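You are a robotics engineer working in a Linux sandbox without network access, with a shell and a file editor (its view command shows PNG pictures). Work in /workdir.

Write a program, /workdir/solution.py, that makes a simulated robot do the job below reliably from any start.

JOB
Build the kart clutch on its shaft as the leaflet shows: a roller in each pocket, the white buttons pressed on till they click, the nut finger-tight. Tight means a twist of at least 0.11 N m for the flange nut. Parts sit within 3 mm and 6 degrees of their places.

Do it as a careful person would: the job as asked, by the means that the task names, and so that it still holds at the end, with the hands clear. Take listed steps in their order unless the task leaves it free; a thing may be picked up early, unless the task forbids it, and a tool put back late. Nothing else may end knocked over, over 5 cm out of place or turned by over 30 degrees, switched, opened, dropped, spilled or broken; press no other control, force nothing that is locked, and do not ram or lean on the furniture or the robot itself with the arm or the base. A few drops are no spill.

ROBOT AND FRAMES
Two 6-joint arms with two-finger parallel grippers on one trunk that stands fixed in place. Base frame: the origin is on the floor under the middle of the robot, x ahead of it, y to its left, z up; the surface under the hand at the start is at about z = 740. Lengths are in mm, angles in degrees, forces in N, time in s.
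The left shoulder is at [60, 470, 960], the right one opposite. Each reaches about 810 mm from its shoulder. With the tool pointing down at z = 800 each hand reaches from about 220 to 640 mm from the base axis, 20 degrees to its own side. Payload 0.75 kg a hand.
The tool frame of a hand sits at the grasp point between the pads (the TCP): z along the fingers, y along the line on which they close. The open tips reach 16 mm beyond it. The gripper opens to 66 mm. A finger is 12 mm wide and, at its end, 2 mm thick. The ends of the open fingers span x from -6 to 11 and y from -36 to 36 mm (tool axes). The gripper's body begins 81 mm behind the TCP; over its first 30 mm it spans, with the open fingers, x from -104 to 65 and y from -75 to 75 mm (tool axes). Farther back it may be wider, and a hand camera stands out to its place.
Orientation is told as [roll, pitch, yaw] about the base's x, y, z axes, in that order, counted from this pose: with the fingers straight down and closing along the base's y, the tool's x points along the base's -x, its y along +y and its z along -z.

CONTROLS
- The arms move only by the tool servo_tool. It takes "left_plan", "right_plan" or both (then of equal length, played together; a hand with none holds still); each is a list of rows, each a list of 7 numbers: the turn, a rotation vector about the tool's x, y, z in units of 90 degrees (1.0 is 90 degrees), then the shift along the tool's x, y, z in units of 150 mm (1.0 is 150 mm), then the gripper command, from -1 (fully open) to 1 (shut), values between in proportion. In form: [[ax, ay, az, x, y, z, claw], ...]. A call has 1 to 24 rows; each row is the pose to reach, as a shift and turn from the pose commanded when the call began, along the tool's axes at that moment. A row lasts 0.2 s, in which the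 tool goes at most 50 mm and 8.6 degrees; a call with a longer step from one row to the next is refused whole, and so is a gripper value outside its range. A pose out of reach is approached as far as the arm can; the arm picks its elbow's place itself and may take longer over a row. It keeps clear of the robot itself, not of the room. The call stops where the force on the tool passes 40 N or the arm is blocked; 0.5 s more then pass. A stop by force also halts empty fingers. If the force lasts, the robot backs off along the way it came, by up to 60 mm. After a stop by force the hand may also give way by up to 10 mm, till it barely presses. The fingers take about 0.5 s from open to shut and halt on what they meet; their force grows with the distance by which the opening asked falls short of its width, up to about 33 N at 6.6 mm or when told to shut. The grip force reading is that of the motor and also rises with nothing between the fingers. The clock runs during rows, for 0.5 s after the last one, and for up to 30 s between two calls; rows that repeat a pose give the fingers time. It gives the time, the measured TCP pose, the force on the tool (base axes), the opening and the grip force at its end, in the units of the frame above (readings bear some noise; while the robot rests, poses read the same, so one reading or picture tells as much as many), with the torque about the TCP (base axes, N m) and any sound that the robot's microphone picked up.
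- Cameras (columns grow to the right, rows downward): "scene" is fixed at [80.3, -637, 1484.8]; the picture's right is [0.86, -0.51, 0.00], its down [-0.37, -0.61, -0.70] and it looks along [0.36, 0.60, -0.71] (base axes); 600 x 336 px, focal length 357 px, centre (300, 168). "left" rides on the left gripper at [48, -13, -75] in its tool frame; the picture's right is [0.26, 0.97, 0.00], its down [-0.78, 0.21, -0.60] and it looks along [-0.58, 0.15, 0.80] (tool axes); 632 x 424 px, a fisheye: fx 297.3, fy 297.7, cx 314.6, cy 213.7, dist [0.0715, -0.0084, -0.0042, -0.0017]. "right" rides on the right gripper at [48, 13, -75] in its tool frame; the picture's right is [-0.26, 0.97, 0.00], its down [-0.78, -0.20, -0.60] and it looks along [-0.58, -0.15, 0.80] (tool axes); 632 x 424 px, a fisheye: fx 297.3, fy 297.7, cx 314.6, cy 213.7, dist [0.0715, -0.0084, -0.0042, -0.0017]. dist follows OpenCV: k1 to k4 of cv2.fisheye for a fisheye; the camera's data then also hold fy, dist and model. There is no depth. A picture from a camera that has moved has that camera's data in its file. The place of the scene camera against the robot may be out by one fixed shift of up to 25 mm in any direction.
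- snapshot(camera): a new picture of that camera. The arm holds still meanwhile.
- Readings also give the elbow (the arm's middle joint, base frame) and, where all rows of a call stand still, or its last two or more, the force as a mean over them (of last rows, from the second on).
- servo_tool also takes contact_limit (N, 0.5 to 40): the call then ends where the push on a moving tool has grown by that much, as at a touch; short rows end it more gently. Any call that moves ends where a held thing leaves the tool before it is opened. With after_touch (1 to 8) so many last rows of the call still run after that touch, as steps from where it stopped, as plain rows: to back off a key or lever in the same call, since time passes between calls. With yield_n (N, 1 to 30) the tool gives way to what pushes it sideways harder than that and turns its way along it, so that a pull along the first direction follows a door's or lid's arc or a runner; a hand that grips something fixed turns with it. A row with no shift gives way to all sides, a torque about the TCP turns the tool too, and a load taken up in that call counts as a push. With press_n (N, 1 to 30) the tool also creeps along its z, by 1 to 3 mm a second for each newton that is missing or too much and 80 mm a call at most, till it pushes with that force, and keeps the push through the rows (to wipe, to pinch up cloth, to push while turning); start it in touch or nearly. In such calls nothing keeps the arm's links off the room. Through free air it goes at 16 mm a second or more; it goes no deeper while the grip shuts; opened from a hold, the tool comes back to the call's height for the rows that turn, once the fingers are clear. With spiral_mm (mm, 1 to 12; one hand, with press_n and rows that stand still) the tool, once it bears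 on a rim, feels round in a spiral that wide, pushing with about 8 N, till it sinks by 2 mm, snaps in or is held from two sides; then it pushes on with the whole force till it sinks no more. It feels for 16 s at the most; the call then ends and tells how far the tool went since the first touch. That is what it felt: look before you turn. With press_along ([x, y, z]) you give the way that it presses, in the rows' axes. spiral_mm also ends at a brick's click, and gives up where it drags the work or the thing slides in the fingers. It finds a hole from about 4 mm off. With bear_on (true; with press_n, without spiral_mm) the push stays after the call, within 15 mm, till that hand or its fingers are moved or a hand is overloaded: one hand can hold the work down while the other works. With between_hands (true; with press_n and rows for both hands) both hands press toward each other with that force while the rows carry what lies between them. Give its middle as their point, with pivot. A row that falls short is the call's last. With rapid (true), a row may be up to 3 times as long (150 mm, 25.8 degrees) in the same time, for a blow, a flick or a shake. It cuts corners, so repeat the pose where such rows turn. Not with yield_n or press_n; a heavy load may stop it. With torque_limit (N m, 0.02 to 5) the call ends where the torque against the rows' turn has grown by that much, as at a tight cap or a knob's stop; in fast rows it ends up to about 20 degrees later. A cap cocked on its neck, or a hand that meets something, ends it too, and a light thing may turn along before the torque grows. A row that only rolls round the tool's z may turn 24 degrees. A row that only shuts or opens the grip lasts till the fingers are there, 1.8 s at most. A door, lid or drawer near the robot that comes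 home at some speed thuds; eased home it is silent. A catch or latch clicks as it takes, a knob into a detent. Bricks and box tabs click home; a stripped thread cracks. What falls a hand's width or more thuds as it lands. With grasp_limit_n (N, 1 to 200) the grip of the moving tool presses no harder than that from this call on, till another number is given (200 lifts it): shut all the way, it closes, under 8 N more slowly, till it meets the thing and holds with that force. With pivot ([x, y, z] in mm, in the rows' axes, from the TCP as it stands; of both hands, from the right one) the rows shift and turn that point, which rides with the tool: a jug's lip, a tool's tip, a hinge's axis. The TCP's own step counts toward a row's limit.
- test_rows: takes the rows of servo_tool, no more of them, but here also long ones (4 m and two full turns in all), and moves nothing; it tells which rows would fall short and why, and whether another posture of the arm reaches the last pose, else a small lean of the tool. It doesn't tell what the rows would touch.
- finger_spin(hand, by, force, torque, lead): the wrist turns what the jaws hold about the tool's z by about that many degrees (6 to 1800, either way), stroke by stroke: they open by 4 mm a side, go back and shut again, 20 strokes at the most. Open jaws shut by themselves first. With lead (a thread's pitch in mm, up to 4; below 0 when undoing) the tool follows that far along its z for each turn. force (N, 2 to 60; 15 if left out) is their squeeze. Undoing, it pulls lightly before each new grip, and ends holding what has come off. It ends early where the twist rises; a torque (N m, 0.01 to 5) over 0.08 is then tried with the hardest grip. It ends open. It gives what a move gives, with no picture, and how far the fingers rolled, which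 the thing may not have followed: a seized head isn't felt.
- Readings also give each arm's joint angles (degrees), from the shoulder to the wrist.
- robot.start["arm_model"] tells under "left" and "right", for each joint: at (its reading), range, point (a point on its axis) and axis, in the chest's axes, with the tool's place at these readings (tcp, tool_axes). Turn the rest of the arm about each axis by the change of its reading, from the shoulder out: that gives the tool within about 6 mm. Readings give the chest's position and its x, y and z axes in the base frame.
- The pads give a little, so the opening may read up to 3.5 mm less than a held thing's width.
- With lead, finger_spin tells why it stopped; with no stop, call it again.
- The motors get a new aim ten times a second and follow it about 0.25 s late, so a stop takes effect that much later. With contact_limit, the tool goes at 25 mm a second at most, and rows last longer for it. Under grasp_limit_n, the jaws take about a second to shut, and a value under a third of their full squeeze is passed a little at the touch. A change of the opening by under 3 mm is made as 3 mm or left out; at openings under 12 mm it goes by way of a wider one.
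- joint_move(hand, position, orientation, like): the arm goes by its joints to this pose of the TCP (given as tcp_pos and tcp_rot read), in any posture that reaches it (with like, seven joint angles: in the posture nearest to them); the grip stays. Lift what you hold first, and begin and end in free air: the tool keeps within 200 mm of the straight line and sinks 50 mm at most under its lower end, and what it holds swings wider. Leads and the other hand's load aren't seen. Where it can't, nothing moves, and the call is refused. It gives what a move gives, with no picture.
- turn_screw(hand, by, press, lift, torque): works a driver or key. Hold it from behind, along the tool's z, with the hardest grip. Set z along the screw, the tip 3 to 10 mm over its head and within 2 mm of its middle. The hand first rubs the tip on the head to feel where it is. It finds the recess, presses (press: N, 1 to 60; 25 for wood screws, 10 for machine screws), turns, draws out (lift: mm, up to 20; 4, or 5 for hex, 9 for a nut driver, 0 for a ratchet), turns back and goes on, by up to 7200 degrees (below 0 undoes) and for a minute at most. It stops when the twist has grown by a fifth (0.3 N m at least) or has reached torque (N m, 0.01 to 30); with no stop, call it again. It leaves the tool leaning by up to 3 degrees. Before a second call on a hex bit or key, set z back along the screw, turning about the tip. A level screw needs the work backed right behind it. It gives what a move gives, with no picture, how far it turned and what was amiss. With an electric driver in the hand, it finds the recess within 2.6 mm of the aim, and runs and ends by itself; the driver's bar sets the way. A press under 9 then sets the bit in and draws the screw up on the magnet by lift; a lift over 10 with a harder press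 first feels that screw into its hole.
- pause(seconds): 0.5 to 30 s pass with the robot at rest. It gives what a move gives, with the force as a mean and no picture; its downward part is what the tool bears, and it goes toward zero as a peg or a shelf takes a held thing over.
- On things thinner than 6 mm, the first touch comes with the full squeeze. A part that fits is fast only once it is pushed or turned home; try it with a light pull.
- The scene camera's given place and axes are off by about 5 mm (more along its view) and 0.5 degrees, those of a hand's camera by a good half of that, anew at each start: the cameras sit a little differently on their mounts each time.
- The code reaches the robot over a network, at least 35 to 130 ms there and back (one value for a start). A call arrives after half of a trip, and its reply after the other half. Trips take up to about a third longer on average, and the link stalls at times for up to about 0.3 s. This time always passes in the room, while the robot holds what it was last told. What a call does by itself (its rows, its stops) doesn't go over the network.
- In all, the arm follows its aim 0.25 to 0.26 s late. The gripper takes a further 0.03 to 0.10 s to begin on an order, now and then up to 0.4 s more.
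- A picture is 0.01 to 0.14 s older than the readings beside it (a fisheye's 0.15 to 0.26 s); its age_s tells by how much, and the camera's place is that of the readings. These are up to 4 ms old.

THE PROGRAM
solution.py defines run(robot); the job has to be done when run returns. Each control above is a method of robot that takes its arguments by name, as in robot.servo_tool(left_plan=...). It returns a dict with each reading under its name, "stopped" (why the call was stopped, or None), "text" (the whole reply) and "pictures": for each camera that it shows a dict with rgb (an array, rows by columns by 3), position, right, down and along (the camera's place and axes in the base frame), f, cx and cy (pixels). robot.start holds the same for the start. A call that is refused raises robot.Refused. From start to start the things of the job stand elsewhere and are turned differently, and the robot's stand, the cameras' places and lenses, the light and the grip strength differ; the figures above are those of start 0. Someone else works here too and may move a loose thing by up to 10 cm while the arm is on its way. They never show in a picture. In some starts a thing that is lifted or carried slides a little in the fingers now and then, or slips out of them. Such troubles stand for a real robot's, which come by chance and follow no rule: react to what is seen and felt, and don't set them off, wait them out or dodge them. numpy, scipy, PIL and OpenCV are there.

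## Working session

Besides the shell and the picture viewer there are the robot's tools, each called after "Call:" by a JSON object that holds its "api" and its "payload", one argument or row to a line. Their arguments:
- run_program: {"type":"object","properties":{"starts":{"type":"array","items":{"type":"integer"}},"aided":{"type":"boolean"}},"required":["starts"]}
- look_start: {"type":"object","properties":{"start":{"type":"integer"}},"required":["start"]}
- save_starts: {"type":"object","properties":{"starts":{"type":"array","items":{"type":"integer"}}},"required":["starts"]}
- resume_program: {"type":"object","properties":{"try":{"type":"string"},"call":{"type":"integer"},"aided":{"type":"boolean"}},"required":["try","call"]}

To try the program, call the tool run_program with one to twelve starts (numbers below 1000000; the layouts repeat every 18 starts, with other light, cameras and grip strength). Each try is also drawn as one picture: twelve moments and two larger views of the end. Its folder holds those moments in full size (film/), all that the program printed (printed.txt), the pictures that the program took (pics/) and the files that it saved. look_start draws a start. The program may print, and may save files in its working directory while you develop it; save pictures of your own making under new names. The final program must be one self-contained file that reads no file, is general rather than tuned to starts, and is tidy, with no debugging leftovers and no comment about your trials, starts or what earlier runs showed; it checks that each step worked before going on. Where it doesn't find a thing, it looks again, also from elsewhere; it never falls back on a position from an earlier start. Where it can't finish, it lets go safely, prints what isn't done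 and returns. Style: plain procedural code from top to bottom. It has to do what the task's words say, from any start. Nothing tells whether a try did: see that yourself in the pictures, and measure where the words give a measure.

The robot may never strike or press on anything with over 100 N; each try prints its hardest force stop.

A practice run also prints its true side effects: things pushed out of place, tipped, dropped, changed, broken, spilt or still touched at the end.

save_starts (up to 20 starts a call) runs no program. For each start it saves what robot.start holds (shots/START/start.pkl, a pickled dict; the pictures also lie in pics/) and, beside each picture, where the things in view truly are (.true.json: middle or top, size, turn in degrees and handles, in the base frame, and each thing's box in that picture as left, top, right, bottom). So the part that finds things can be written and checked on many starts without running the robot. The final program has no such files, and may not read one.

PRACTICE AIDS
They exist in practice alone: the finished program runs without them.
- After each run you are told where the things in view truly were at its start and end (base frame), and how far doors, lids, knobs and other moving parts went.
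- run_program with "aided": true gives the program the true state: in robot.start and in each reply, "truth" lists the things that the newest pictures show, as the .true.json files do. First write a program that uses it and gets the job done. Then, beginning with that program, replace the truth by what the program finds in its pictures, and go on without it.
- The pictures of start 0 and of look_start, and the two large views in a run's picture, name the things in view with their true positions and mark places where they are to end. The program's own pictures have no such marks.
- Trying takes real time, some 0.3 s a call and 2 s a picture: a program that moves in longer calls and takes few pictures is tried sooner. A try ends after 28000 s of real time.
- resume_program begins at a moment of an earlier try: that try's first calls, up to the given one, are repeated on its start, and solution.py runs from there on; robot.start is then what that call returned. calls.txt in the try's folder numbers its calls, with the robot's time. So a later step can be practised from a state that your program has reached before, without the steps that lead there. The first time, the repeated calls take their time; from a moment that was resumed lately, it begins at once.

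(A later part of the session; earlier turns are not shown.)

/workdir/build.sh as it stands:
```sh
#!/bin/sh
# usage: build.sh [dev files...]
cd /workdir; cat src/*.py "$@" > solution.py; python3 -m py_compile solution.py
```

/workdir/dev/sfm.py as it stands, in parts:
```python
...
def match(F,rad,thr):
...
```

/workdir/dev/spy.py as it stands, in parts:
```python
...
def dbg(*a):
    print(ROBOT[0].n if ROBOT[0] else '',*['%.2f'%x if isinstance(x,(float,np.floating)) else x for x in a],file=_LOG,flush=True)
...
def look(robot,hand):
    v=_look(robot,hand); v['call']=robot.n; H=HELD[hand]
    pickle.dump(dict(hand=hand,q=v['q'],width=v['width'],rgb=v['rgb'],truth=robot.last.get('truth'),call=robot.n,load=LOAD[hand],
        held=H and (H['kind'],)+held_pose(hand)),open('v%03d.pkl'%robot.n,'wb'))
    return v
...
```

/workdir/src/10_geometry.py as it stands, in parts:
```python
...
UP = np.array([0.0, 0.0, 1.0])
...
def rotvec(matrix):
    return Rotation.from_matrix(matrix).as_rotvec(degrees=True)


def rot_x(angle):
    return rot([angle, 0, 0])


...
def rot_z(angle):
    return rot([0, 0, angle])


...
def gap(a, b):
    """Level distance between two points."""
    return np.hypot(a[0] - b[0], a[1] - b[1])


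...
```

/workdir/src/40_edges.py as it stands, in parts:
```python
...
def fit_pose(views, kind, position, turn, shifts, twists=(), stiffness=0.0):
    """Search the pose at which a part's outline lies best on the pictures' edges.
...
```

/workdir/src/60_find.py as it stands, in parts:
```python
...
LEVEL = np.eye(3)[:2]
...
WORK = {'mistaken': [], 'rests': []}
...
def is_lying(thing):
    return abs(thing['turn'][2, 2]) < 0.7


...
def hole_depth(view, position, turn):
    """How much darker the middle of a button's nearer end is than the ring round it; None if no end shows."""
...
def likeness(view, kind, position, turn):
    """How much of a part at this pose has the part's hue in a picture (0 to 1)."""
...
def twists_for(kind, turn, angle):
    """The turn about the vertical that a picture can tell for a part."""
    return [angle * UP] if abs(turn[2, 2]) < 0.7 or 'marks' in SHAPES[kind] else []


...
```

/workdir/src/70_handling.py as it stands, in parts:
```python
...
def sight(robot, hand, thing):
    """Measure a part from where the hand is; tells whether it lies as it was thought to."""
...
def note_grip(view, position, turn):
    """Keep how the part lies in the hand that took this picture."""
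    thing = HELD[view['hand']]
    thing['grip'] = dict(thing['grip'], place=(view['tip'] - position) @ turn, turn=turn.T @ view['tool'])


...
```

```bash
                raise_disc(heights, post, 2.5, post[2])
""")
s=s.replace("'nut': (18, 4.5)","'nut': (18, 6)")
s=s.replace("""    position = point + lift * UP - turn @ (FINGER_TIP + [aside, 0, 0])
""","""    aside -= FINGER_TIP[0] * (thing['kind'] == 'nut')
    position = point + lift * UP - turn @ (FINGER_TIP + [aside, 0, 0])
""")
s=s.replace("""        return [grip_at(thing, middle + height * UP, yaw + turn, lean, width, kind != 'nut' or turn % 60 == 30)
                for turn, lean in ways]
""","""        return [grip_at(thing, middle + height * UP, yaw + turn, lean, width, kind != 'nut' or abs(lean) <= 20)
                for turn, lean in ways if kind != 'nut' or turn % 60 == 30]
""")
s=s.replace("""    return grip_costs(grips, seats, rise, maps) + [0 if grip['final'] else np.inf for grip in grips]
""","""    costs = grip_costs(grips, seats, rise, maps) + [0 if grip['final'] else np.inf for grip in grips]
    if thing['kind'] == 'nut':
        costs += twist_costs(grips, seats, -60, maps) + [25 * (1 + grip['turn'][2, 2]) for grip in grips]
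    return costs
""")
s=s.replace('''def seat_costs(''','''def twist_costs(grips, poses, angle, maps):
    """Costs by hand, pose and grip of turning a part by an angle about the vertical."""
    return np.max([grip_costs(grips, [(position, rot_z(part) @ turn) for position, turn in poses], 0, maps)
                   for part in np.linspace(0, angle, abs(angle) // 15 + 1)], axis=0)


def seat_costs(''')
s=s.replace("""    return {'cost': costs.min(), 'hand': HANDS[hand], 'grip': grips[grip], 'goal': goals[goal], 'direct': direct}""",
"""    return {'cost': costs.min(), 'hand': HANDS[hand], 'grip': grips[grip], 'goal': goals[goal], 'direct': direct}""")
s=s.replace("""def plan_detour(thing, seats):""","""def bench_stops(thing, maps):
    \"\"\"Poses in which a part could be put down on the bench.\"\"\"
    stops = [resting(thing, place, yaw) for place in free_places(thing, maps) for yaw in range(0, 360, 30)]
    return [(stop['position'], stop['turn']) for stop in stops + [resting(thing, WORK['axis'])]]


def plan_detour(thing, seats):""")
s=s.replace("""    stops = [resting(thing, place, yaw) for place in free_places(thing, maps) for yaw in range(0, 360, 30)]
    stops = [(stop['position'], stop['turn']) for stop in stops + [resting(thing, WORK['axis'])]]
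    again = [grip for grip in grips_for(resting(thing)) if grip['final']][::1 if is_lying(thing) else 5]
""","""    stops = bench_stops(thing, maps)
    again = [grip for grip in grips_for(resting(thing)) if grip['final']]
    again = again[::1 if len(again) < 50 else 5]
""")
s=s.rstrip('\n')+'\n\n\n'
open(p,'w').write(s)
E
cat > src/70_handling.py <<'E'
# ---------------------------------------------------------------- getting about

MASS = {'fixed sheave': 0.15, 'sliding sheave': 0.15, 'ramp plate': 0.1}


def held_pose(hand):
    """Position and axes of the part in a hand."""
    (tip, tool), grip = pose(hand), HELD[hand]['grip']
    turn = tool @ grip['turn'].T
    return tip - turn @ grip['place'], turn


def in_tool(hand, points=np.zeros(3)):
    """Points of the held part in the tool frame."""
    grip = HELD[hand]['grip']
    return (points - grip['place']) @ grip['turn']


def foot_of(kind):
    return {'roller': -6.5, 'button': -10.5}.get(kind, 0.0)


def top_of(thing):
    kind = thing['kind']
    return thing['position'][2] + (KINDS[kind][1] if is_lying(thing) else foot_of(kind) + KINDS[kind][2])


def hull_of(kind):
    radius, height = KINDS[kind][1:3]
    rings = (radius, 0), (radius / 2, 0), (min(radius, 17), height)
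    return np.vstack([circle(ring, foot_of(kind) + z)[:, 0] for ring, z in rings])


def room_at(hand, q, heights):
    """How high the hand and what it holds are over a height map."""
    points = [HAND_BODY, both_fingers(ARM[hand]['width'])]
    points += [in_tool(hand, hull_of(HELD[hand]['kind']))] if HELD[hand] else []
    tip, tool = true_tool(hand, q)
    return room_under(heights, tip + np.vstack(points) @ tool.T)


def raised(hand, q, by):
    """Joint readings with the finger tips straight higher; the tool tilts where the arm is too short."""
    tip, tool = true_tool(hand, q)
    upper = joints_for(hand, tip + by * UP, tool)
    if not strain(upper) < strain(q) + 0.15 or not np.isfinite(strain(upper)):
        upper = nudged(hand, q, FINGER_TIP, by * UP, joints=(0, 1, 2))
    return np.clip(upper, JOINT_LOW, JOINT_HIGH)


def withdraw(robot, hand):
    """Go straight up until the hand and what it holds are over everything near."""
    heights, path = cv2.dilate(height_maps(HELD[hand])[1], disc(8)), [ARM[hand]['q']]
    while room_at(hand, path[-1], heights) < 8 and len(path) < 16:
        path.append(raised(hand, path[-1], 8))
    follow(robot, hand, path[1:], 0.25, False)


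def travel(robot, hand, goal):
    """Go to these joint readings over whatever stands between, and over loose parts wherever they may be."""
    if np.abs(ARM[OTHER[hand]]['q'] - PARK[OTHER[hand]]).max() > 8 and goal is not PARK[hand]:
        travel(robot, OTHER[hand], PARK[OTHER[hand]])
    tallest = max([KINDS[kind][2] for kind in KINDS if not fitted(kind)], default=0)
    heights = np.maximum(height_maps(HELD[hand])[1], TABLE + tallest - 6)
    out, back = [ARM[hand]['q']], [goal]
    for _ in range(30):
        rooms = [room_at(hand, q, heights) for q in np.linspace(out[-1], back[-1], 24)]
        if min(rooms) > 14:
            break
        lower = min(out, back, key=lambda path: true_tool(hand, path[-1])[0][2])
        lower = out if rooms[0] <= 14 else back if rooms[-1] <= 14 else lower
        lower.append(raised(hand, lower[-1], 16))
    follow(robot, hand, out[1:] + back[::-1])


def look_at(robot, hand, target, distance, slant):
    """A picture of a point from this far, about `slant` degrees off the vertical."""
    turns = np.array([tool_turn(facing, lean) for facing in range(0, 360, 15) for lean in range(-20, 55, 10)])
    place = mount(hand)[0]
    ray = unit(FINGER_TIP + [14, 0, 0] - place)
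    positions = target - turns @ (place + distance * ray)
    costs = pose_costs(hand, positions, turns, np.full(len(turns), 66), 0, height_maps())
    costs += ((np.degrees(np.arccos(-turns[:, 2] @ ray)) - slant) / 12) ** 2
    costs += np.abs(rough_joints(hand, positions, turns) - ARM[hand]['q']).max(1) / 150
    if not np.isfinite(costs.min()):
        raise RuntimeError('the %s hand has no place to look from' % hand)
    ARM[hand]['claw'] = -1.0
    travel(robot, hand, joints_for(hand, positions[costs.argmin()], turns[costs.argmin()]))
    return look(robot, hand)


def nearer_hand(point):
    return min(HANDS, key=lambda hand: gap(point, SHOULDER[hand]))


def off_by(hand, point, goal):
    tip, tool = pose(hand)
    return goal - tip - tool @ point


def bring(robot, hand, point, goal, level, upright=1.5):
    """Nudge a point of the tool through free air until it is within these distances of a goal."""
    for k in range(7):
        error = off_by(hand, point, goal)
        if np.hypot(error[0], error[1]) < level + 0.1 * k and abs(error[2]) < upright:
            break
        tip, tool = pose(hand)
        if np.linalg.norm(error) > 4:
            q = joints_for(hand, tip + error, tool)
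        else:
            q = nudged(hand, ARM[hand]['q'], point, error, joints=(3, 4, 5))
            if abs(true_tool(hand, q)[0][2] - tip[2] - error[2]) > 0.7 * upright:
                q = nudged(hand, ARM[hand]['q'], point, error)
        follow(robot, hand, [q])
    dbg('bring', k, off_by(hand, point, goal))


def slide(robot, hand, point, goal, turn=None):
    """Move a point of the tool slowly along a straight line, the tool keeping near a turn."""
    tool, error = pose(hand)[1], off_by(hand, point, goal)
    turn = tool if turn is None else turn
    if np.linalg.norm(error) < 14 and np.linalg.norm(rotvec(turn @ tool.T)) < 2:
        path = [nudged(hand, ARM[hand]['q'], point, error)]
    else:
        path = [joints_for(hand, goal - share * error - turn @ point, turn) for share in (0.75, 0.5, 0.25, 0)]
    return follow(robot, hand, path, 0.1, False)


def arc(hand, point, centre, turn, angle):
    """Joint readings that turn the tool about the vertical from a turn on, a point of it staying at a centre."""
    turns = [rot_z(part) @ turn for part in np.linspace(0, angle, int(abs(angle) / 10) + 2)[1:]]
    return np.array([joints_for(hand, centre - turn @ point, turn) for turn in turns])


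# ---------------------------------------------------------------- taking and leaving parts

def viewpoint(hand, position, turn, maps):
    """Joint readings a little back from a tool pose, from which the camera sees what it would grip."""
    places = np.array([position - back * turn[:, 2] + up * UP for back, up in ((32, 14), (20, 24), (0, 32), (0, 25))])
    costs = pose_costs(hand, places, np.array([turn] * 4), np.full(4, 50), 0, maps) + [0, 0.5, 1, 3]
    return joints_for(hand, places[costs.argmin() if np.isfinite(costs.min()) else -1], turn)


def sight(robot, hand, thing):
    """Measure a part from where the hand is; tells whether it lies as it was thought to."""
    view, kind = look(robot, hand), thing['kind']
    turns = [thing['turn']] + [thing['turn'] @ rot_x(180)] * (kind == 'button')
    turns.sort(key=lambda turn: (view['eye'] - thing['position']) @ turn[:, 2])
    fits = [fit_pose([view], kind, thing['position'], turn, 7 * LEVEL, twists_for(kind, turn, 25)) for turn in turns]
    depth = hole_depth(view, *fits[0][:2]) if kind == 'button' else None
    position, turn, support = max(fits, key=lambda fit: fit[2]) if depth is None else fits[int(depth < 0.2)]
    shifted, turned = gap(position, thing['position']), np.linalg.norm(rotvec(turn @ thing['turn'].T))
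    dbg('sight', kind, position - thing['position'], turned, support, depth, likeness(view, kind, position, turn))
    if support < 0.3:
        thing.update(lost=not thing['fitted'])
        WORK['mistaken'].append(thing['position'])
        raise RuntimeError('the %s is not where it was' % kind)
    thing.update(position=position, turn=turn)
    return shifted < 6 and turned < 12


def note_grip(view, position, turn):
    """Keep how the part lies in the hand that took this picture."""
    thing = HELD[view['hand']]
    thing['grip'] = dict(thing['grip'], place=(view['tip'] - position) @ turn, turn=turn.T @ view['tool'])


def take(robot, hand, thing, grip):
    """Grip a part; tells whether it lay so that this grip could be taken."""
    ARM[hand]['claw'] = 1 - 50 / 33
    travel(robot, hand, viewpoint(hand, *tool_for(grip, thing['position'], thing['turn']), height_maps(thing)))
    if not sight(robot, hand, thing):
        return False
    position, turn = tool_for(grip, thing['position'], thing['turn'])
    tips = position + turn @ FINGER_TIP
    above = max(top_of(thing) + 6 - tips[2], 10) * UP
    ARM[hand]['claw'] = 1 - (grip['width'] + SLACK + 1) / 33
    follow(robot, hand, [joints_for(hand, position + above, turn)], 0.3)
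    bring(robot, hand, FINGER_TIP, tips + above, 1.2, 4)
    for _ in range(3):
        if abs(off_by(hand, FINGER_TIP, tips)[2]) > 0.9:
            slide(robot, hand, FINGER_TIP, tips)
    dbg('down', off_by(hand, FINGER_TIP, tips), ARM[hand]['force'])
    if off_by(hand, FINGER_TIP, tips)[2] < -4.5:
        raise RuntimeError('the fingers met something over the %s' % thing['kind'])
    width = set_grip(robot, hand, 0)
    dbg('gripped', off_by(hand, FINGER_TIP, tips), width)
    if not -5 < width - grip['width'] < 2.5 and (grip['final'] or width < 8):
        set_grip(robot, hand, max(width, grip['width']) + SLACK)
        raise RuntimeError('the grip on the %s missed' % thing['kind'])
    view = look(robot, hand)
    across = unit(at_height(view['tool'][:, 1], 0))
    middle = thing['position'] + across * ((view['tip'] + view['tool'] @ FINGER_TIP - thing['position']) @ across)
    position, turn, support = fit_pose([view], thing['kind'], middle, thing['turn'],
                                       [0.7 * across, 4 * np.cross(UP, across)],
                                       twists_for(thing['kind'], thing['turn'], 10), 0.04)
    dbg('in hand', (position - middle) @ np.array([np.cross(across, UP), across, UP]).T, support)
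    HELD[hand], LOAD[hand], thing['grip'] = thing, MASS.get(thing['kind'], 0.0), grip
    note_grip(view, position, turn)
    return True


def check_grip(view):
    """Measure again how the part lies in the hand; tells whether it has stayed as it was."""
    hand = view['hand']
    (position, turn), (x, y, z), kind = held_pose(hand), view['tool'].T, HELD[hand]['kind']
    stayed = fit_pose([view], kind, position, turn, [0.7 * x, 0.7 * y])
    slid = fit_pose([view], kind, position, turn, [7 * x, 0.7 * y, 7 * z], [16 * y], 0.04)
    dbg('regrip', (slid[0] - position) @ view['tool'], rotvec(slid[1] @ turn.T) @ y, slid[2], stayed[2])
    best = slid if slid[2] > 1.3 * stayed[2] else stayed
    if best[2] < 0.3:
        raise RuntimeError('the %s has shifted too far in the fingers' % kind)
    note_grip(view, *best[:2])
    return best is stayed


def without_held(view):
    position, turn = held_pose(view['hand'])
    return masked(view, position + hull_of(HELD[view['hand']]['kind']) @ turn.T)


def hover(robot, hand, position, turn):
    """Carry the held part to a pose in the air; gives a picture in which its place in the hand is known."""
    travel(robot, hand, joints_for(hand, *tool_for(HELD[hand]['grip'], position, turn)))
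    for _ in range(3):
        view = look(robot, hand)
        if check_grip(view):
            break
        q = joints_for(hand, *tool_for(HELD[hand]['grip'], position, turn))
        if not np.isfinite(strain(q)):
            raise RuntimeError('the %s has turned too far in the fingers' % HELD[hand]['kind'])
        follow(robot, hand, [q], 0.2)
    return view


def feel_round(robot, hand, point, radius):
    """Circle with a light push, so that a part finds its way past the edge it rests on."""
    q = ARM[hand]['q']
    path = [nudged(hand, q, point, radius * heading(angle) - 3 * UP, radius * heading(2 * angle)[1])
            for angle in range(0, 450, 45)]
    follow(robot, hand, path + [nudged(hand, q, point, -3 * UP)], 0.08, False)


def work_down(robot, hand, point, goal, edges, leeway):
    """Lower a point of the held part past edges at these heights over a goal; gives the height that is left."""
    turn, radii = pose(hand)[1], [3, 4, 5, 6]
    for _ in range(40):
        left = -off_by(hand, point, goal)[2]
        if left < 1:
            break
        step = np.clip(min([left - edge for edge in edges if edge < left + 3] + [left]) + 2, 5.5, 13)
        slide(robot, hand, point, goal + max(left - step, -2) * UP, turn)
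        now = -off_by(hand, point, goal)[2]
        dbg('sink', left, step, off_by(hand, point, goal), ARM[hand]['force'])
        if left - now < 1.5:
            if now < leeway or not radii:
                break
            feel_round(robot, hand, point, radii.pop(0))
            dbg('felt', off_by(hand, point, goal), ARM[hand]['force'])
            if now + off_by(hand, point, goal)[2] > 1.8:
                goal = goal - 0.7 * at_height(off_by(hand, point, goal), 0)
    return -off_by(hand, point, goal)[2]


def let_go(robot, hand):
    thing = HELD[hand]
    rest(robot, hand)
    thing['position'], thing['turn'] = held_pose(hand)
    LOAD[hand], HELD[hand] = 0.0, None
    set_grip(robot, hand, ARM[hand]['width'] + SLACK + 2)
    withdraw(robot, hand)


def put_down(robot, hand, position, turn):
    """Set the held part on the bench."""
    thing = HELD[hand]
    travel(robot, hand, joints_for(hand, *tool_for(thing['grip'], position + 12 * UP, turn)))
    middle = in_tool(hand)
    for _ in range(3):
        if off_by(hand, middle, position)[2] < -0.7:
            slide(robot, hand, middle, held_pose(hand)[0] + (off_by(hand, middle, position)[2] - 1) * UP)
    dbg('put down', off_by(hand, middle, position))
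    let_go(robot, hand)
    thing.update(resting(thing, thing['position'], azimuth(thing['turn'][:, 2 * is_lying(thing)])))


def free_hands(robot):
    """After a setback: lift both hands clear, and put down what they hold."""
    for hand in HANDS:
        rest(robot, hand)
        if HELD[hand] and HELD[hand]['fitted']:
            let_go(robot, hand)
        withdraw(robot, hand)
        if HELD[hand]:
            thing, maps = HELD[hand], height_maps(HELD[hand])
            stops = bench_stops(thing, maps)
            costs = grip_costs([thing['grip']], stops, 25, maps)[HANDS.index(hand), :, 0]
            put_down(robot, hand, *stops[costs.argmin()])


def seek(robot, kind):
    """Look for parts that went missing: round where they were, then over the whole bench."""
    places = [thing['position'] for thing in THINGS if thing['lost']]
    THINGS[:] = [thing for thing in THINGS if not thing['lost']]
    built = WORK['axis'] + np.vstack([circle(52, z)[:, 0] for z in (40, 110)])
    for place in places:
        views = [look_at(robot, nearer_hand(place), at_height(place, TABLE) + 50 * heading(angle), 300, 15)
                 for angle in (0, 120, 240)]
        find_parts([masked(view, built) for view in views] if fitted('fixed sheave') else views)
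    if not loose(kind):
        for hand in HANDS:
            travel(robot, hand, PARK[hand])
        WORK['swing'] = wrap(WORK['swing'] + 7, 20)
        views = survey(robot, WORK['swing'])
        THINGS[:] = [thing for thing in THINGS if thing['fitted']]
        find_parts([masked(view, built) for view in views] if fitted('fixed sheave') else views)
    if not loose(kind):
        raise RuntimeError('no %s is to be seen' % kind)


E
cat > src/80_rings.py <<'E'
# ---------------------------------------------------------------- parts that go on the shaft

# The heights over the bench at which a part's foot meets an edge on its way down, and its seat.
STAGES = {'spacer': (126, 112, 30), 'fixed sheave': (126, 112, 40), 'idler': (126, 112, 98, 52),
          'sliding sheave': (126, 112, 98, 66), 'ramp plate': (126, 112, 108, 98), 'washer': (126, 114),
          'nut': (126, 119)}


def height_on_shaft(robot, hand, thing):
    """Look along the shaft for a part and note where it is; gives its height over its seat."""
    kind, seat = thing['kind'], WORK['axis'] + STAGES[thing['kind']][-1] * UP
    view = look_at(robot, hand, seat + 12 * UP, 170, 38)
    turn = rot_z(azimuth(thing['turn'][:, 0]))
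    fits = [fit_pose([view], kind, seat + z * UP, turn, [*1.5 * LEVEL, 5 * UP], twists_for(kind, turn, 30), 0.03)
            for z in range(0, int(SHAFT_TOP) + 6 - STAGES[kind][-1], 8)]
    scores = [support + 0.2 * likeness(view, kind, position, turn) for position, turn, support in fits]
    position, turn, support = fits[np.argmax(scores)]
    dbg('on shaft', kind, position - seat, support, np.round(100 * np.array(scores)))
    if support < 0.3:
        thing.update(position=seat, fitted=False, lost=True)
        raise RuntimeError('the %s is not on the shaft' % kind)
    thing.update(position=position, turn=turn)
    return position[2] - seat[2]


def thread_on(robot, hand, seat):
    """Lower the held ring over the shaft to its seat."""
    thing, axis = HELD[hand], WORK['axis']
    stages = np.array(STAGES[thing['kind']])
    hover(robot, hand, axis + (SHAFT_TOP + 10) * UP, seat[1])
    bring(robot, hand, in_tool(hand), axis + (SHAFT_TOP + 6) * UP, 0.9, 2.5)
    left = work_down(robot, hand, in_tool(hand), seat[0], stages - stages[-1], 4.5)
    if left + stages[-1] > SHAFT_TOP - 4.5:
        raise RuntimeError('the %s does not go over the shaft' % thing['kind'])
    let_go(robot, hand)
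    if height_on_shaft(robot, hand, thing) > 4:
        raise RuntimeError('the %s hangs over its seat' % thing['kind'])
    thing.update(fitted=True, position=seat[0])


def screw_on(robot, hand, seat):
    """Start the held nut on the thread and turn it, stroke by stroke, until it is tight."""
    nut, top = HELD[hand], WORK['axis'] + (SHAFT_TOP - 1) * UP
    hover(robot, hand, top + 10 * UP, seat[1])
    foot, turn = in_tool(hand), tool_for(nut['grip'], *seat)[1]
    bring(robot, hand, foot, top + 6 * UP, 0.6, 2)
    work_down(robot, hand, foot, top - 4 * UP, [4], 9)
    feel_round(robot, hand, foot, 2)
    start = held_pose(hand)[0]
    dbg('nut on', start - top, ARM[hand]['force'])
    start = (start + at_height(top, start[2])) / 2
    stroke = 120 if np.isfinite(strain(arc(hand, foot, start, turn, -120))).all() else 60
    nut['fitted'], halts = True, 0
    for turned in range(0, 2200, stroke):
        centre = start - min(turned / 360 * NUT_PITCH, 6) * UP
        done = 0
        while halts < 3:
            path = arc(hand, foot, centre - 1 * UP, rot_z(-done) @ turn, done - stroke)
            if follow(robot, hand, path, 0.9, False, torque_limit=NUT_TORQUE):
                halts = 0
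                break
            before, done = done, -rotvec(pose(hand)[1] @ turn.T)[2]
            halts = halts + 1 if done - before < 15 else 1
            dbg('halt', turned, done, ARM[hand]['width'], robot.last[hand + '_ft_torque'])
        dbg('stroke', turned, off_by(hand, foot, centre), ARM[hand]['force'], robot.last[hand + '_ft_torque'], ARM[hand]['width'])
        if halts:
            break
        HELD[hand] = None
        set_grip(robot, hand, 29)
        centre = centre - stroke / 360 * NUT_PITCH * UP * (turned < 1400)
        follow(robot, hand, arc(hand, foot, centre, rot_z(-stroke) @ turn, stroke), 1.4, False)
        bring(robot, hand, foot, centre, 1.2, 1.2)
        if set_grip(robot, hand, 0) > 21.5:
            start = start + 1.2 * UP
        HELD[hand] = nut
    let_go(robot, hand)
    nut['fitted'] = False
    if height_on_shaft(robot, hand, nut) > 3 or not halts:
        raise RuntimeError('the nut has not run down tight')
    nut['fitted'] = True


NUT_PITCH, NUT_TORQUE = 1.5, 0.22


E
cat > src/85_pockets.py <<'E'
# ---------------------------------------------------------------- rollers and buttons

# radius and height on the sliding sheave of a part's middle, and the angles at which there is a place for it
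SHEAVE_PLACES = {'roller': (POCKET_RADIUS, 21.0, POCKETS), 'button': (POST_RADIUS, 34.0, POSTS)}
ROLLER_DROP, PIN_LENGTH = 3.0, 10.0


def sheave():
    """The fitted sliding sheave, or one that stands for it until then."""
    to_come = {'position': WORK['axis'] + STAGES['sliding sheave'][-1] * UP, 'turn': np.eye(3)}
    return (fitted('sliding sheave') + [to_come])[0]


def sheave_place(kind, angle):
    radius, z, _ = SHEAVE_PLACES[kind]
    return sheave()['position'] + sheave()['turn'] @ (radius * heading(angle) + z * UP)


def move_sheave(position, turn):
    """Note a new pose of the sheave and of what sits on it."""
    sheave().update(position=position, turn=turn)
    for thing in fitted('roller') + fitted('button'):
        thing['position'] = sheave_place(thing['kind'], thing['angle'])


def seats_for(kind):
    """The poses in which the next part of a kind may be fitted."""
    turn = sheave()['turn']
    if kind in STAGES:
        yaws = range(0, 360, 120 if kind == 'ramp plate' else 15)
        return [(WORK['axis'] + STAGES[kind][-1] * UP, turn @ rot_z(yaw)) for yaw in yaws]
    angles = [angle for angle in SHEAVE_PLACES[kind][2] if all(angle != thing['angle'] for thing in fitted(kind))]
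    if kind == 'roller':
        return [(sheave_place(kind, angle) + ROLLER_DROP * UP, turn @ lying(angle + side) @ rot_z(roll))
                for angle in angles for side in (90, -90) for roll in range(0, 360, 10)]
    return [(sheave_place(kind, angle), rot_z(yaw)) for angle in angles for yaw in range(0, 360, 10)]


def sight_sheave(view, angle):
    """Measure the sheave, which may have turned by up to this angle."""
    seat = WORK['axis'] + STAGES['sliding sheave'][-1] * UP
    position, turn, support = fit_pose([view], 'sliding sheave', seat, sheave()['turn'], 3.5 * LEVEL, [angle * UP], 0.02)
    dbg('sheave', position - seat, rotvec(turn @ sheave()['turn'].T)[2], support)
    if support > 0.3:
        move_sheave(position, turn)


def inspect_sheave(robot, hand):
    view = look_at(robot, hand, sheave()['position'] + 22 * UP, 190, 8)
    sight_sheave(view, 50)
    return view


def in_pocket(view, angle):
    """Whether a picture shows a roller lying in the pocket at this angle."""
    place, turn = sheave_place('roller', angle), sheave()['turn'] @ lying(angle + 90)
    position, tilted, support = fit_pose([view], 'roller', place, turn, 6 * LEVEL, [20 * UP], 0.04)
    dbg('pocket', angle, (position - place) @ turn, rotvec(tilted @ turn.T)[2], support, likeness(view, 'roller', place, turn))
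    return likeness(view, 'roller', place, turn) > 0.5 and gap(position, place) < 4.5


def hover_over_sheave(robot, hand, seat, rise):
    """Bring the held part over its place on the sheave, and give that place as measured from there."""
    thing = HELD[hand]
    kind = thing['kind']
    thing['angle'] = min(SHEAVE_PLACES[kind][2], key=lambda angle: gap(sheave_place(kind, angle), seat[0]))
    sight_sheave(without_held(hover(robot, hand, seat[0] + rise * UP, seat[1])), 5)
    return sheave_place(kind, thing['angle'])


def lay_roller(robot, hand, seat):
    roller = HELD[hand]
    goal = hover_over_sheave(robot, hand, seat, 17) + ROLLER_DROP * UP
    bring(robot, hand, in_tool(hand), goal + 12 * UP, 0.9, 3)
    if work_down(robot, hand, in_tool(hand), goal, [7], 3.5) > 4.5:
        raise RuntimeError('the roller does not go into its pocket')
    let_go(robot, hand)
    if not in_pocket(inspect_sheave(robot, hand), roller['angle']):
        roller['lost'] = True
        raise RuntimeError('the roller is not in its pocket')
    roller.update(fitted=True, position=sheave_place('roller', roller['angle']))


def press_home(robot, hand, point):
    """Push harder and harder until a click is heard; tells whether it came."""
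    q, force, since = ARM[hand]['q'], 0.0, len(HEARD)
    while not any('snap' in sound or 'click' in sound for sound in HEARD[since:]):
        if ARM[hand]['force'][2] > 37 or force > 70:
            break
        force += np.clip(0.6 * (38.5 - ARM[hand]['force'][2]), 1, 4)
        if not bear_down(robot, hand, point, q, force):
            break
        dbg('press', force, off_by(hand, point, true_tool(hand, q)[0] + true_tool(hand, q)[1] @ point), ARM[hand]['force'])
    bear_down(robot, hand, point, q, 0)
    return any('snap' in sound or 'click' in sound for sound in HEARD[since:])


def seat_button(robot, hand, seat):
    button = HELD[hand]
    goal = hover_over_sheave(robot, hand, seat, 18) + foot_of('button') * UP
    foot = in_tool(hand, foot_of('button') * UP)
    bring(robot, hand, foot, goal + (PIN_LENGTH + 4) * UP, 0.6, 1.5)
    if work_down(robot, hand, foot, goal - 1 * UP, [PIN_LENGTH + 1], 5) > 5.5:
        raise RuntimeError('the button does not go on its pin')
    sight_sheave(without_held(look(robot, hand)), 15)
    dbg('on pin', off_by(hand, foot, sheave_place('button', button['angle']) + foot_of('button') * UP))
    if gap(held_pose(hand)[0], sheave_place('button', button['angle'])) > 5.5:
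        raise RuntimeError('the button stands beside its pin')
    if not press_home(robot, hand, foot):
        raise RuntimeError('the button does not click')
    button['fitted'] = True
    let_go(robot, hand)
    inspect_sheave(robot, hand)


def ease_of_seats(kind, angle):
    """The cost of the best free seat, were the sheave turned by this angle."""
    position, turn, part = sheave()['position'], sheave()['turn'], resting(loose(kind)[0])
    move_sheave(position, rot_z(angle) @ turn)
    grips = [grip for grip in grips_for(part) if grip['final']]
    cost = seat_costs(part, grips, seats_for(kind), height_maps()).min()
    move_sheave(position, turn)
    return cost


def turn_sheave(robot, kind):
    """Turn the sheave by its hub if that brings a free seat into easy reach."""
    now = ease_of_seats(kind, 0)
    if now < 2:
        return
    hub, maps = sheave(), height_maps(sheave())
    grips, poses = grips_for(hub), [(hub['position'], hub['turn'])]
    costs = {angle: twist_costs(grips, poses, angle, maps) + taking_costs(hub, grips, maps)
             for angle in (-90, -60, -30, 30, 60, 90)}
    totals = {angle: min(ease_of_seats(kind, angle), 20) + 0.2 * costs[angle].min() for angle in costs}
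    angle = min(totals, key=totals.get)
    dbg('turn sheave', now, totals)
    if totals[angle] > now - 0.5:
        return
    plan = best_plan(costs[angle], grips, poses, True)
    hand = plan['hand']
    if take(robot, hand, hub, plan['grip']):
        LOAD[hand] = 0.0
        follow(robot, hand, arc(hand, in_tool(hand), held_pose(hand)[0], pose(hand)[1], angle), 0.6, False)
        let_go(robot, hand)
        move_sheave(poses[0][0], rot_z(azimuth(hub['turn'][:, 0])))
    inspect_sheave(robot, hand)


E
cat > src/90_run.py <<'E'
# ---------------------------------------------------------------- the job

ORDER = ['spacer', 'fixed sheave', 'idler', 'sliding sheave'] + ['roller'] * 6 + ['button'] * 3 + [
    'ramp plate', 'washer', 'nut']
FITTERS = {'roller': lay_roller, 'button': seat_button, 'nut': screw_on}


def get_bearings(robot):
    """Calibrate the arms and map the bench; tells whether that worked."""
    views = []
    for WORK['swing'] in (0, 7, -6):
        views += survey(robot, WORK['swing'])
        if calibrate(views) and find_bench(views):
            map_ground()
            find_parts(views)
            return True
    return False


def carry_out(robot, thing, plan):
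    hand = plan['hand']
    dbg('==', thing['kind'], hand, plan['cost'], plan['direct'], lean_of(thing['turn'] @ plan['grip']['turn']), lean_of(plan['goal'][1] @ plan['grip']['turn']))
    if not np.isfinite(plan['cost']):
        raise RuntimeError('no grip on the %s is within reach' % thing['kind'])
    if not take(robot, hand, thing, plan['grip']):
        return
    if plan['direct']:
        FITTERS.get(thing['kind'], thread_on)(robot, hand, plan['goal'])
    else:
        put_down(robot, hand, *plan['goal'])


def advance(robot, kind):
    """Make one move toward fitting the next part of a kind."""
    if not loose(kind) or any(thing['lost'] for thing in THINGS):
        seek(robot, kind)
    if kind in ('fixed sheave', 'sliding sheave'):
        for thing in THINGS:
            if thing['kind'] != kind and not thing['fitted'] and thing.get('shifts', 0) < 4 and in_shadow(thing):
                thing['shifts'] = thing.get('shifts', 0) + 1
                plan = plan_detour(thing, seats_for(thing['kind']))
                if np.isfinite(plan['cost']):
                    return carry_out(robot, thing, plan)
    if kind in SHEAVE_PLACES:
        turn_sheave(robot, kind)
    seats = seats_for(kind)
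    thing = min(loose(kind), key=lambda thing: plan_direct(thing, seats)['cost'])
    carry_out(robot, thing, plan_move(thing, seats))


def fit_next(robot, kind):
    """Fit one more part of a kind, trying again after setbacks; tells whether that worked."""
    wanted, setbacks, upset = len(fitted(kind)) + 1, 0, False
    for _ in range(30):
        try:
            if upset:
                free_hands(robot)
                if kind in ('roller', 'button', 'ramp plate'):
                    inspect_sheave(robot, nearer_hand(WORK['axis']))
            upset = False
            if len(fitted(kind)) == wanted or setbacks > 7:
                break
            advance(robot, kind)
        except (RuntimeError, robot.Refused) as setback:
            print('setback:', setback)
            dbg('SETBACK', setback)
            setbacks, upset = setbacks + 1, True
    return len(fitted(kind)) == wanted


def run(robot):
    wake_arms(robot)
    if not get_bearings(robot):
        print('not done: the jig was not found, nothing is fitted')
        return
    for step, kind in enumerate(ORDER):
        if not fit_next(robot, kind):
            print('not done:', ', '.join(ORDER[step:]))
            break
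    else:
        print('the clutch is built')
    for hand in HANDS:
        travel(robot, hand, PARK[hand])
E
sed -i "s/^STATE=.*/STATE=('ARM','WORK','THINGS','HELD','LOAD')/" dev/spy.py
cat > dev/full.py <<'E'

_run=run; _fit_next=fit_next
def fit_next(robot,kind):
    keep(robot); t=time.process_time(); ok=_fit_next(robot,kind); dbg('## done',kind,ok,'cpu %.0f'%(time.process_time()-t),'t',robot.last['t']); return ok
def run(robot):
    robot=Spy(robot)
    try: _run(robot)
    finally: pickle.dump(robot.log,open('log.pkl','wb')); keep(robot)
E
./build.sh dev/spy.py dev/full.py; python3 -m pyflakes solution.py 2>&1 | head; sed -i 's/ok=find_parts(V)/ok=find_bench(V); map_ground(); WORK["rests"]=[]; find_parts(V)/' dev/tfind.py; python3 dev/tfind.py > /tmp/f.txt; grep -v spot /tmp/f.txt; df -h /workdir | tail -1; du -sh runs
```

```text
python3.13: No module named pyflakes
_start0 True 16 10s shaft 445 -60 L655 R563 leaf 15625 []
_start1 True 16 9s shaft 495 -160 L765 R534 leaf 8592 ['sliding 1.1/59 s0.45', 'nut 1.0/-11 s0.58']
_start2 True 16 9s shaft 445 -110 L696 R527 leaf 14796 ['button 0.6/89 s0.56']
_start3 True 16 9s shaft 495 -110 L725 R564 leaf 8302 []
start22 True 16 9s shaft 445 -61 L656 R562 leaf 12883 []
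_start5 True 16 9s shaft 445 -160 L739 R494 leaf 12405 []
_start6 True 16 9s shaft 445 40 L577 R639 leaf 20609 []
_start7 True 16 8s shaft 445 -60 L655 R563 leaf 14457 ['button 0.6/-87 s0.41']
_start8 True 16 8s shaft 495 -60 L685 R598 leaf 6825 ['button 3.6/-80 s0.41']
_start9 True 16 9s shaft 495 -110 L725 R565 leaf 10819 ['nut 1.1/21 s0.51']
start10 True 16 10s shaft 495 -110 L725 R565 leaf 9781 ['sliding 0.6/-59 s0.51']
start11 True 16 10s shaft 545 -59 L718 R636 leaf 4815 ['roller 0.2/-11 s0.50', 'button 4.2/-69 s0.41']
start12 True 16 9s shaft 495 91 L577 R709 leaf 8252 []
start13 True 16 9s shaft 445 140 L507 R721 leaf 12935 []
/dev/vda        252G  2.5G   79G   3% /
1011M	runs
```

```bash
cd /workdir; python3 - <<'E'
import re,collections
N={'roller':6,'button':3}
T=collections.defaultdict(list);F=collections.defaultdict(list); cur=collections.defaultdict(list)
for l in open('/tmp/f.txt'):
    m=re.match(r'\s+spot (.*) \[.*\] (\S+) (\S+)',l)
    if m: cur[m[1]].append((float(m[2]),float(m[3])))
    else:
        for k,v in cur.items():
            v.sort(key=lambda a:-a[0]*a[1]); n=N.get(k,1); T[k]+=v[:n]; F[k]+=v[n:]
        cur.clear()
for k in T: print(k,'true min blob %.2f sup %.2f score %.2f'%(min(a for a,b in T[k]),min(b for a,b in T[k]),min(a*b for a,b in T[k])),'| false',sorted([('%.2f'%(a*b)) for a,b in F[k]])[::-1][:8])
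E
python3 - <<'E'
p='/workdir/src/70_handling.py'; s=open(p).read()
a=s.index('def sight(robot'); b=s.index('def note_grip(')
s=s[:a]+'''def sight(view, thing):
    """Measure a part in a close picture; tells whether it lies as it was thought to."""
    kind, place = thing['kind'], thing['position']
    yaws = {'button': (0, 90, 180, 270), 'roller': (0, 90), 'sliding sheave': (0, 60), 'ramp plate': (0, 60)}
    turns = [rot_z(yaw) @ thing['turn'] for yaw in yaws.get(kind, [0])]
    fits = [fit_pose([view], kind, place, turn, 8 * LEVEL, twists_for(kind, turn, 48 if is_lying(thing) else 32))
            for turn in turns]
    position, turn, support = max(fits, key=lambda fit: fit[2])
    dbg('  fits', np.round([100 * fit[2] for fit in fits]))
    if kind == 'button':
        ends = sorted([turn, turn @ rot_x(180)], key=lambda turn: (view['eye'] - position) @ turn[:, 2])
        fits = [fit_pose([view], kind, position, turn, 3 * LEVEL, [15 * UP]) for turn in ends]
        depth = hole_depth(view, *fits[0][:2])
        known = int(ends[1][:, 2] @ thing['turn'][:, 2] > 0)
        position, turn, support = fits[known if depth is None else int(depth < 0.2)]
        dbg('  hole', depth, fits[0][2], fits[1][2])
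    shifted, turned = gap(position, place), np.linalg.norm(rotvec(turn @ thing['turn'].T))
    dbg('sight', kind, position - place, turned, support, likeness(view, kind, position, turn))
    if support < 0.3:
        thing.update(lost=not thing['fitted'])
        WORK['mistaken'].append(place)
        raise RuntimeError('the %s is not where it was' % kind)
    thing.update(position=position, turn=turn)
    return shifted < 6 and turned < 12


'''+s[b:]
s=s.replace("if not sight(robot, hand, thing):","if not sight(look(robot, hand), thing):")
open(p,'w').write(s)
E
./build.sh dev/spy.py dev/full.py
```

```text
ramp plate true min blob 0.88 sup 0.55 score 0.50 | false []
sliding sheave true min blob 0.96 sup 0.47 score 0.45 | false ['0.09', '0.07', '0.07', '0.06', '0.05', '0.05', '0.05', '0.05']
fixed sheave true min blob 0.66 sup 0.53 score 0.40 | false []
roller true min blob 0.95 sup 0.50 score 0.50 | false ['0.11', '0.10', '0.09', '0.09']
idler true min blob 0.94 sup 0.57 score 0.54 | false ['0.14', '0.14', '0.14', '0.13', '0.13', '0.12', '0.11', '0.11']
spacer true min blob 0.96 sup 0.66 score 0.64 | false ['0.13', '0.13', '0.12', '0.11', '0.11', '0.11', '0.10', '0.10']
washer true min blob 1.00 sup 0.55 score 0.55 | false ['0.21', '0.19', '0.17', '0.17', '0.17', '0.16', '0.16', '0.16']
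nut true min blob 0.70 sup 0.52 score 0.40 | false ['0.21', '0.19', '0.16', '0.16', '0.16', '0.15', '0.15', '0.14']
button true min blob 0.92 sup 0.41 score 0.41 | false ['0.32', '0.29', '0.28', '0.21', '0.21', '0.18', '0.18', '0.18']
```

Call:
{"api": "run_program", "payload": {
  "starts": [0,5,13],
  "aided": true
}}

```text
start 0: the program crashed; ended at 231 s after 99 calls; force stops 0; side effects: none; picture: runs/022_start0/film.png
truly, at the start (base frame, mm): shaft spacer middle [565.0, 206.0, 745.0], turned 155.0 degrees; fixed sheave middle [253.0, -58.0, 769.0], turned -47.0 degrees; idler bushing middle [452.0, 67.0, 747.0], turned -117.0 degrees; sliding sheave middle [469.0, 318.0, 756.0], turned -55.0 degrees; roller weight middle [433.0, -200.0, 757.0], turned -7.0 degrees; roller weight middle [427.0, -241.0, 757.0], turned -7.0 degrees; roller weight middle [422.0, -283.0, 757.0], turned -7.0 degrees; roller weight middle [482.0, -206.0, 757.0], turned -7.0 degrees; roller weight middle [477.0, -248.0, 757.0], turned -7.0 degrees; roller weight middle [472.0, -289.0, 757.0], turned -7.0 degrees; ramp plate middle [237.0, -206.0, 748.0], turned 169.0 degrees; thick washer middle [446.0, -411.0, 742.0], turned 103.0 degrees; slide button middle [593.0, -258.0, 746.0], turned 70.0 degrees; slide button middle [585.0, -22.0, 746.0], turned 57.0 degrees; slide button middle [316.0, -399.0, 746.0], turned -26.0 degrees; flange nut middle [590.0, -80.0, 747.0], turned -24.0 degrees
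truly, at the end (base frame, mm): shaft spacer middle [445.0, -60.0, 775.0], turned 79.0 degrees; fixed sheave middle [253.0, -58.0, 769.0], turned -47.0 degrees; idler bushing middle [452.0, 67.0, 747.0], turned -117.0 degrees; sliding sheave middle [469.0, 318.0, 756.0], turned -55.0 degrees; roller weight middle [433.0, -200.0, 757.0], turned -7.0 degrees; roller weight middle [427.0, -241.0, 757.0], turned -7.0 degrees; roller weight middle [422.0, -283.0, 757.0], turned -7.0 degrees; roller weight middle [482.0, -206.0, 757.0], turned -7.0 degrees; roller weight middle [477.0, -248.0, 757.0], turned -7.0 degrees; roller weight middle [472.0, -289.0, 757.0], turned -7.0 degrees; ramp plate middle [237.0, -206.0, 748.0], turned 169.0 degrees; thick washer middle [446.0, -411.0, 742.0], turned 103.0 degrees; slide button middle [593.0, -258.0, 746.0], turned 70.0 degrees; slide button middle [585.0, -22.0, 746.0], turned 57.0 degrees; slide button middle [316.0, -399.0, 746.0], turned -26.0 degrees; flange nut middle [590.0, -80.0, 747.0], turned -24.0 degrees
calibration: 3789 marks, misfit 0.34 mm
Traceback (most recent call last):
  File "solution.py", line 1816, in run
    try: _run(robot)
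         ~~~~^^^^^^^
  File "solution.py", line 1766, in run
    if not fit_next(robot, kind):
           ~~~~~~~~^^^^^^^^^^^^^
  File "solution.py", line 1813, in fit_next
    keep(robot); t=time.process_time(); ok=_fit_next(robot,kind); dbg('## done',kind,ok,'cpu %.0f'%(time.process_time()-t),'t',robot.last['t']); return ok
                                                                                                                               ~~~~~~~~~~^^^^^
KeyError: 't'

start 5: the program crashed; ended at 210 s after 92 calls; force stops 0; side effects: none; picture: runs/022_start5/film.png
truly, at the start (base frame, mm): shaft spacer middle [449.0, -14.0, 745.0], turned -79.0 degrees; fixed sheave middle [312.0, 64.0, 769.0], turned 73.0 degrees; idler bushing middle [557.0, -46.0, 747.0], turned 119.0 degrees; sliding sheave middle [462.0, 234.0, 756.0], turned -86.0 degrees; roller weight middle [469.0, -338.0, 757.0], turned 24.0 degrees; roller weight middle [486.0, -376.0, 757.0], turned 24.0 degrees; roller weight middle [503.0, -414.0, 757.0], turned 24.0 degrees; roller weight middle [515.0, -317.0, 757.0], turned 24.0 degrees; roller weight middle [532.0, -356.0, 757.0], turned 24.0 degrees; roller weight middle [549.0, -394.0, 757.0], turned 24.0 degrees; ramp plate middle [426.0, -579.0, 748.0], turned 147.0 degrees; thick washer middle [308.0, -238.0, 742.0], turned -34.0 degrees; slide button middle [394.0, -342.0, 746.0], turned -58.0 degrees; slide button middle [544.0, -569.0, 746.0], turned -101.0 degrees; slide button middle [612.0, -294.0, 746.0], turned 42.0 degrees; flange nut middle [574.0, -168.0, 747.0], turned -154.0 degrees
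truly, at the end (base frame, mm): shaft spacer middle [445.0, -160.0, 775.0], turned 11.0 degrees; fixed sheave middle [312.0, 64.0, 769.0], turned 73.0 degrees; idler bushing middle [557.0, -46.0, 747.0], turned 119.0 degrees; sliding sheave middle [462.0, 234.0, 756.0], turned -86.0 degrees; roller weight middle [469.0, -338.0, 757.0], turned 24.0 degrees; roller weight middle [486.0, -376.0, 757.0], turned 24.0 degrees; ramp plate middle [426.0, -579.0, 748.0], turned 147.0 degrees; thick washer middle [308.0, -238.0, 742.0], turned -34.0 degrees; slide button middle [394.0, -342.0, 746.0], turned -58.0 degrees; slide button middle [544.0, -569.0, 746.0], turned -101.0 degrees; flange nut middle [574.0, -168.0, 747.0], turned -154.0 degrees; roller rest middle [509.0, -366.0, 746.0], turned -66.0 degrees; leaflet middle [772.0, -151.0, 873.0], turned -93.0 degrees
calibration: 4167 marks, misfit 0.31 mm
Traceback (most recent call last):
  File "solution.py", line 1816, in run
    try: _run(robot)
         ~~~~^^^^^^^
  File "solution.py", line 1766, in run
    if not fit_next(robot, kind):
           ~~~~~~~~^^^^^^^^^^^^^
  File "solution.py", line 1813, in fit_next
    keep(robot); t=time.process_time(); ok=_fit_next(robot,kind); dbg('## done',kind,ok,'cpu %.0f'%(time.process_time()-t),'t',robot.last['t']); return ok
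                                                                                                                               ~~~~~~~~~~^^^^^
KeyError: 't'

start 13: the program crashed; ended at 203 s after 91 calls; force stops 0; side effects: none; picture: runs/022_start13/film.png
truly, at the start (base frame, mm): shaft spacer middle [383.0, -50.0, 745.0], turned -70.0 degrees; fixed sheave middle [539.0, 327.0, 769.0], turned 23.0 degrees; idler bushing middle [366.0, 340.0, 747.0], turned -53.0 degrees; sliding sheave middle [412.0, 491.0, 756.0], turned 177.0 degrees; roller weight middle [474.0, -16.0, 757.0], turned -12.0 degrees; roller weight middle [465.0, -57.0, 757.0], turned -12.0 degrees; roller weight middle [456.0, -98.0, 757.0], turned -12.0 degrees; roller weight middle [522.0, -27.0, 757.0], turned -12.0 degrees; roller weight middle [513.0, -68.0, 757.0], turned -12.0 degrees; roller weight middle [504.0, -109.0, 757.0], turned -12.0 degrees; ramp plate middle [316.0, -269.0, 748.0], turned 56.0 degrees; thick washer middle [566.0, -183.0, 742.0], turned 30.0 degrees; slide button middle [413.0, -221.0, 746.0], turned -15.0 degrees; slide button middle [495.0, -172.0, 746.0], turned -52.0 degrees; slide button middle [594.0, 201.0, 746.0], turned -11.0 degrees; flange nut middle [566.0, 89.0, 747.0], turned 130.0 degrees
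truly, at the end (base frame, mm): shaft spacer middle [445.0, 140.0, 775.0], turned 4.0 degrees; fixed sheave middle [539.0, 327.0, 769.0], turned 23.0 degrees; idler bushing middle [366.0, 340.0, 747.0], turned -53.0 degrees; sliding sheave middle [412.0, 491.0, 756.0], turned 177.0 degrees; roller weight middle [474.0, -16.0, 757.0], turned -12.0 degrees; roller weight middle [465.0, -57.0, 757.0], turned -12.0 degrees; roller weight middle [456.0, -98.0, 757.0], turned -12.0 degrees; roller weight middle [522.0, -27.0, 757.0], turned -12.0 degrees; roller weight middle [513.0, -68.0, 757.0], turned -12.0 degrees; roller weight middle [504.0, -109.0, 757.0], turned -12.0 degrees; ramp plate middle [316.0, -269.0, 748.0], turned 56.0 degrees; thick washer middle [566.0, -183.0, 742.0], turned 30.0 degrees; slide button middle [413.0, -221.0, 746.0], turned -15.0 degrees; slide button middle [495.0, -172.0, 746.0], turned -52.0 degrees; slide button middle [594.0, 201.0, 746.0], turned -11.0 degrees; flange nut middle [566.0, 89.0, 747.0], turned 130.0 degrees
calibration: 3502 marks, misfit 0.30 mm
Traceback (most recent call last):
  File "solution.py", line 1816, in run
    try: _run(robot)
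         ~~~~^^^^^^^
  File "solution.py", line 1766, in run
    if not fit_next(robot, kind):
           ~~~~~~~~^^^^^^^^^^^^^
  File "solution.py", line 1813, in fit_next
    keep(robot); t=time.process_time(); ok=_fit_next(robot,kind); dbg('## done',kind,ok,'cpu %.0f'%(time.process_time()-t),'t',robot.last['t']); return ok
                                                                                                                               ~~~~~~~~~~^^^^^
KeyError: 't'
```

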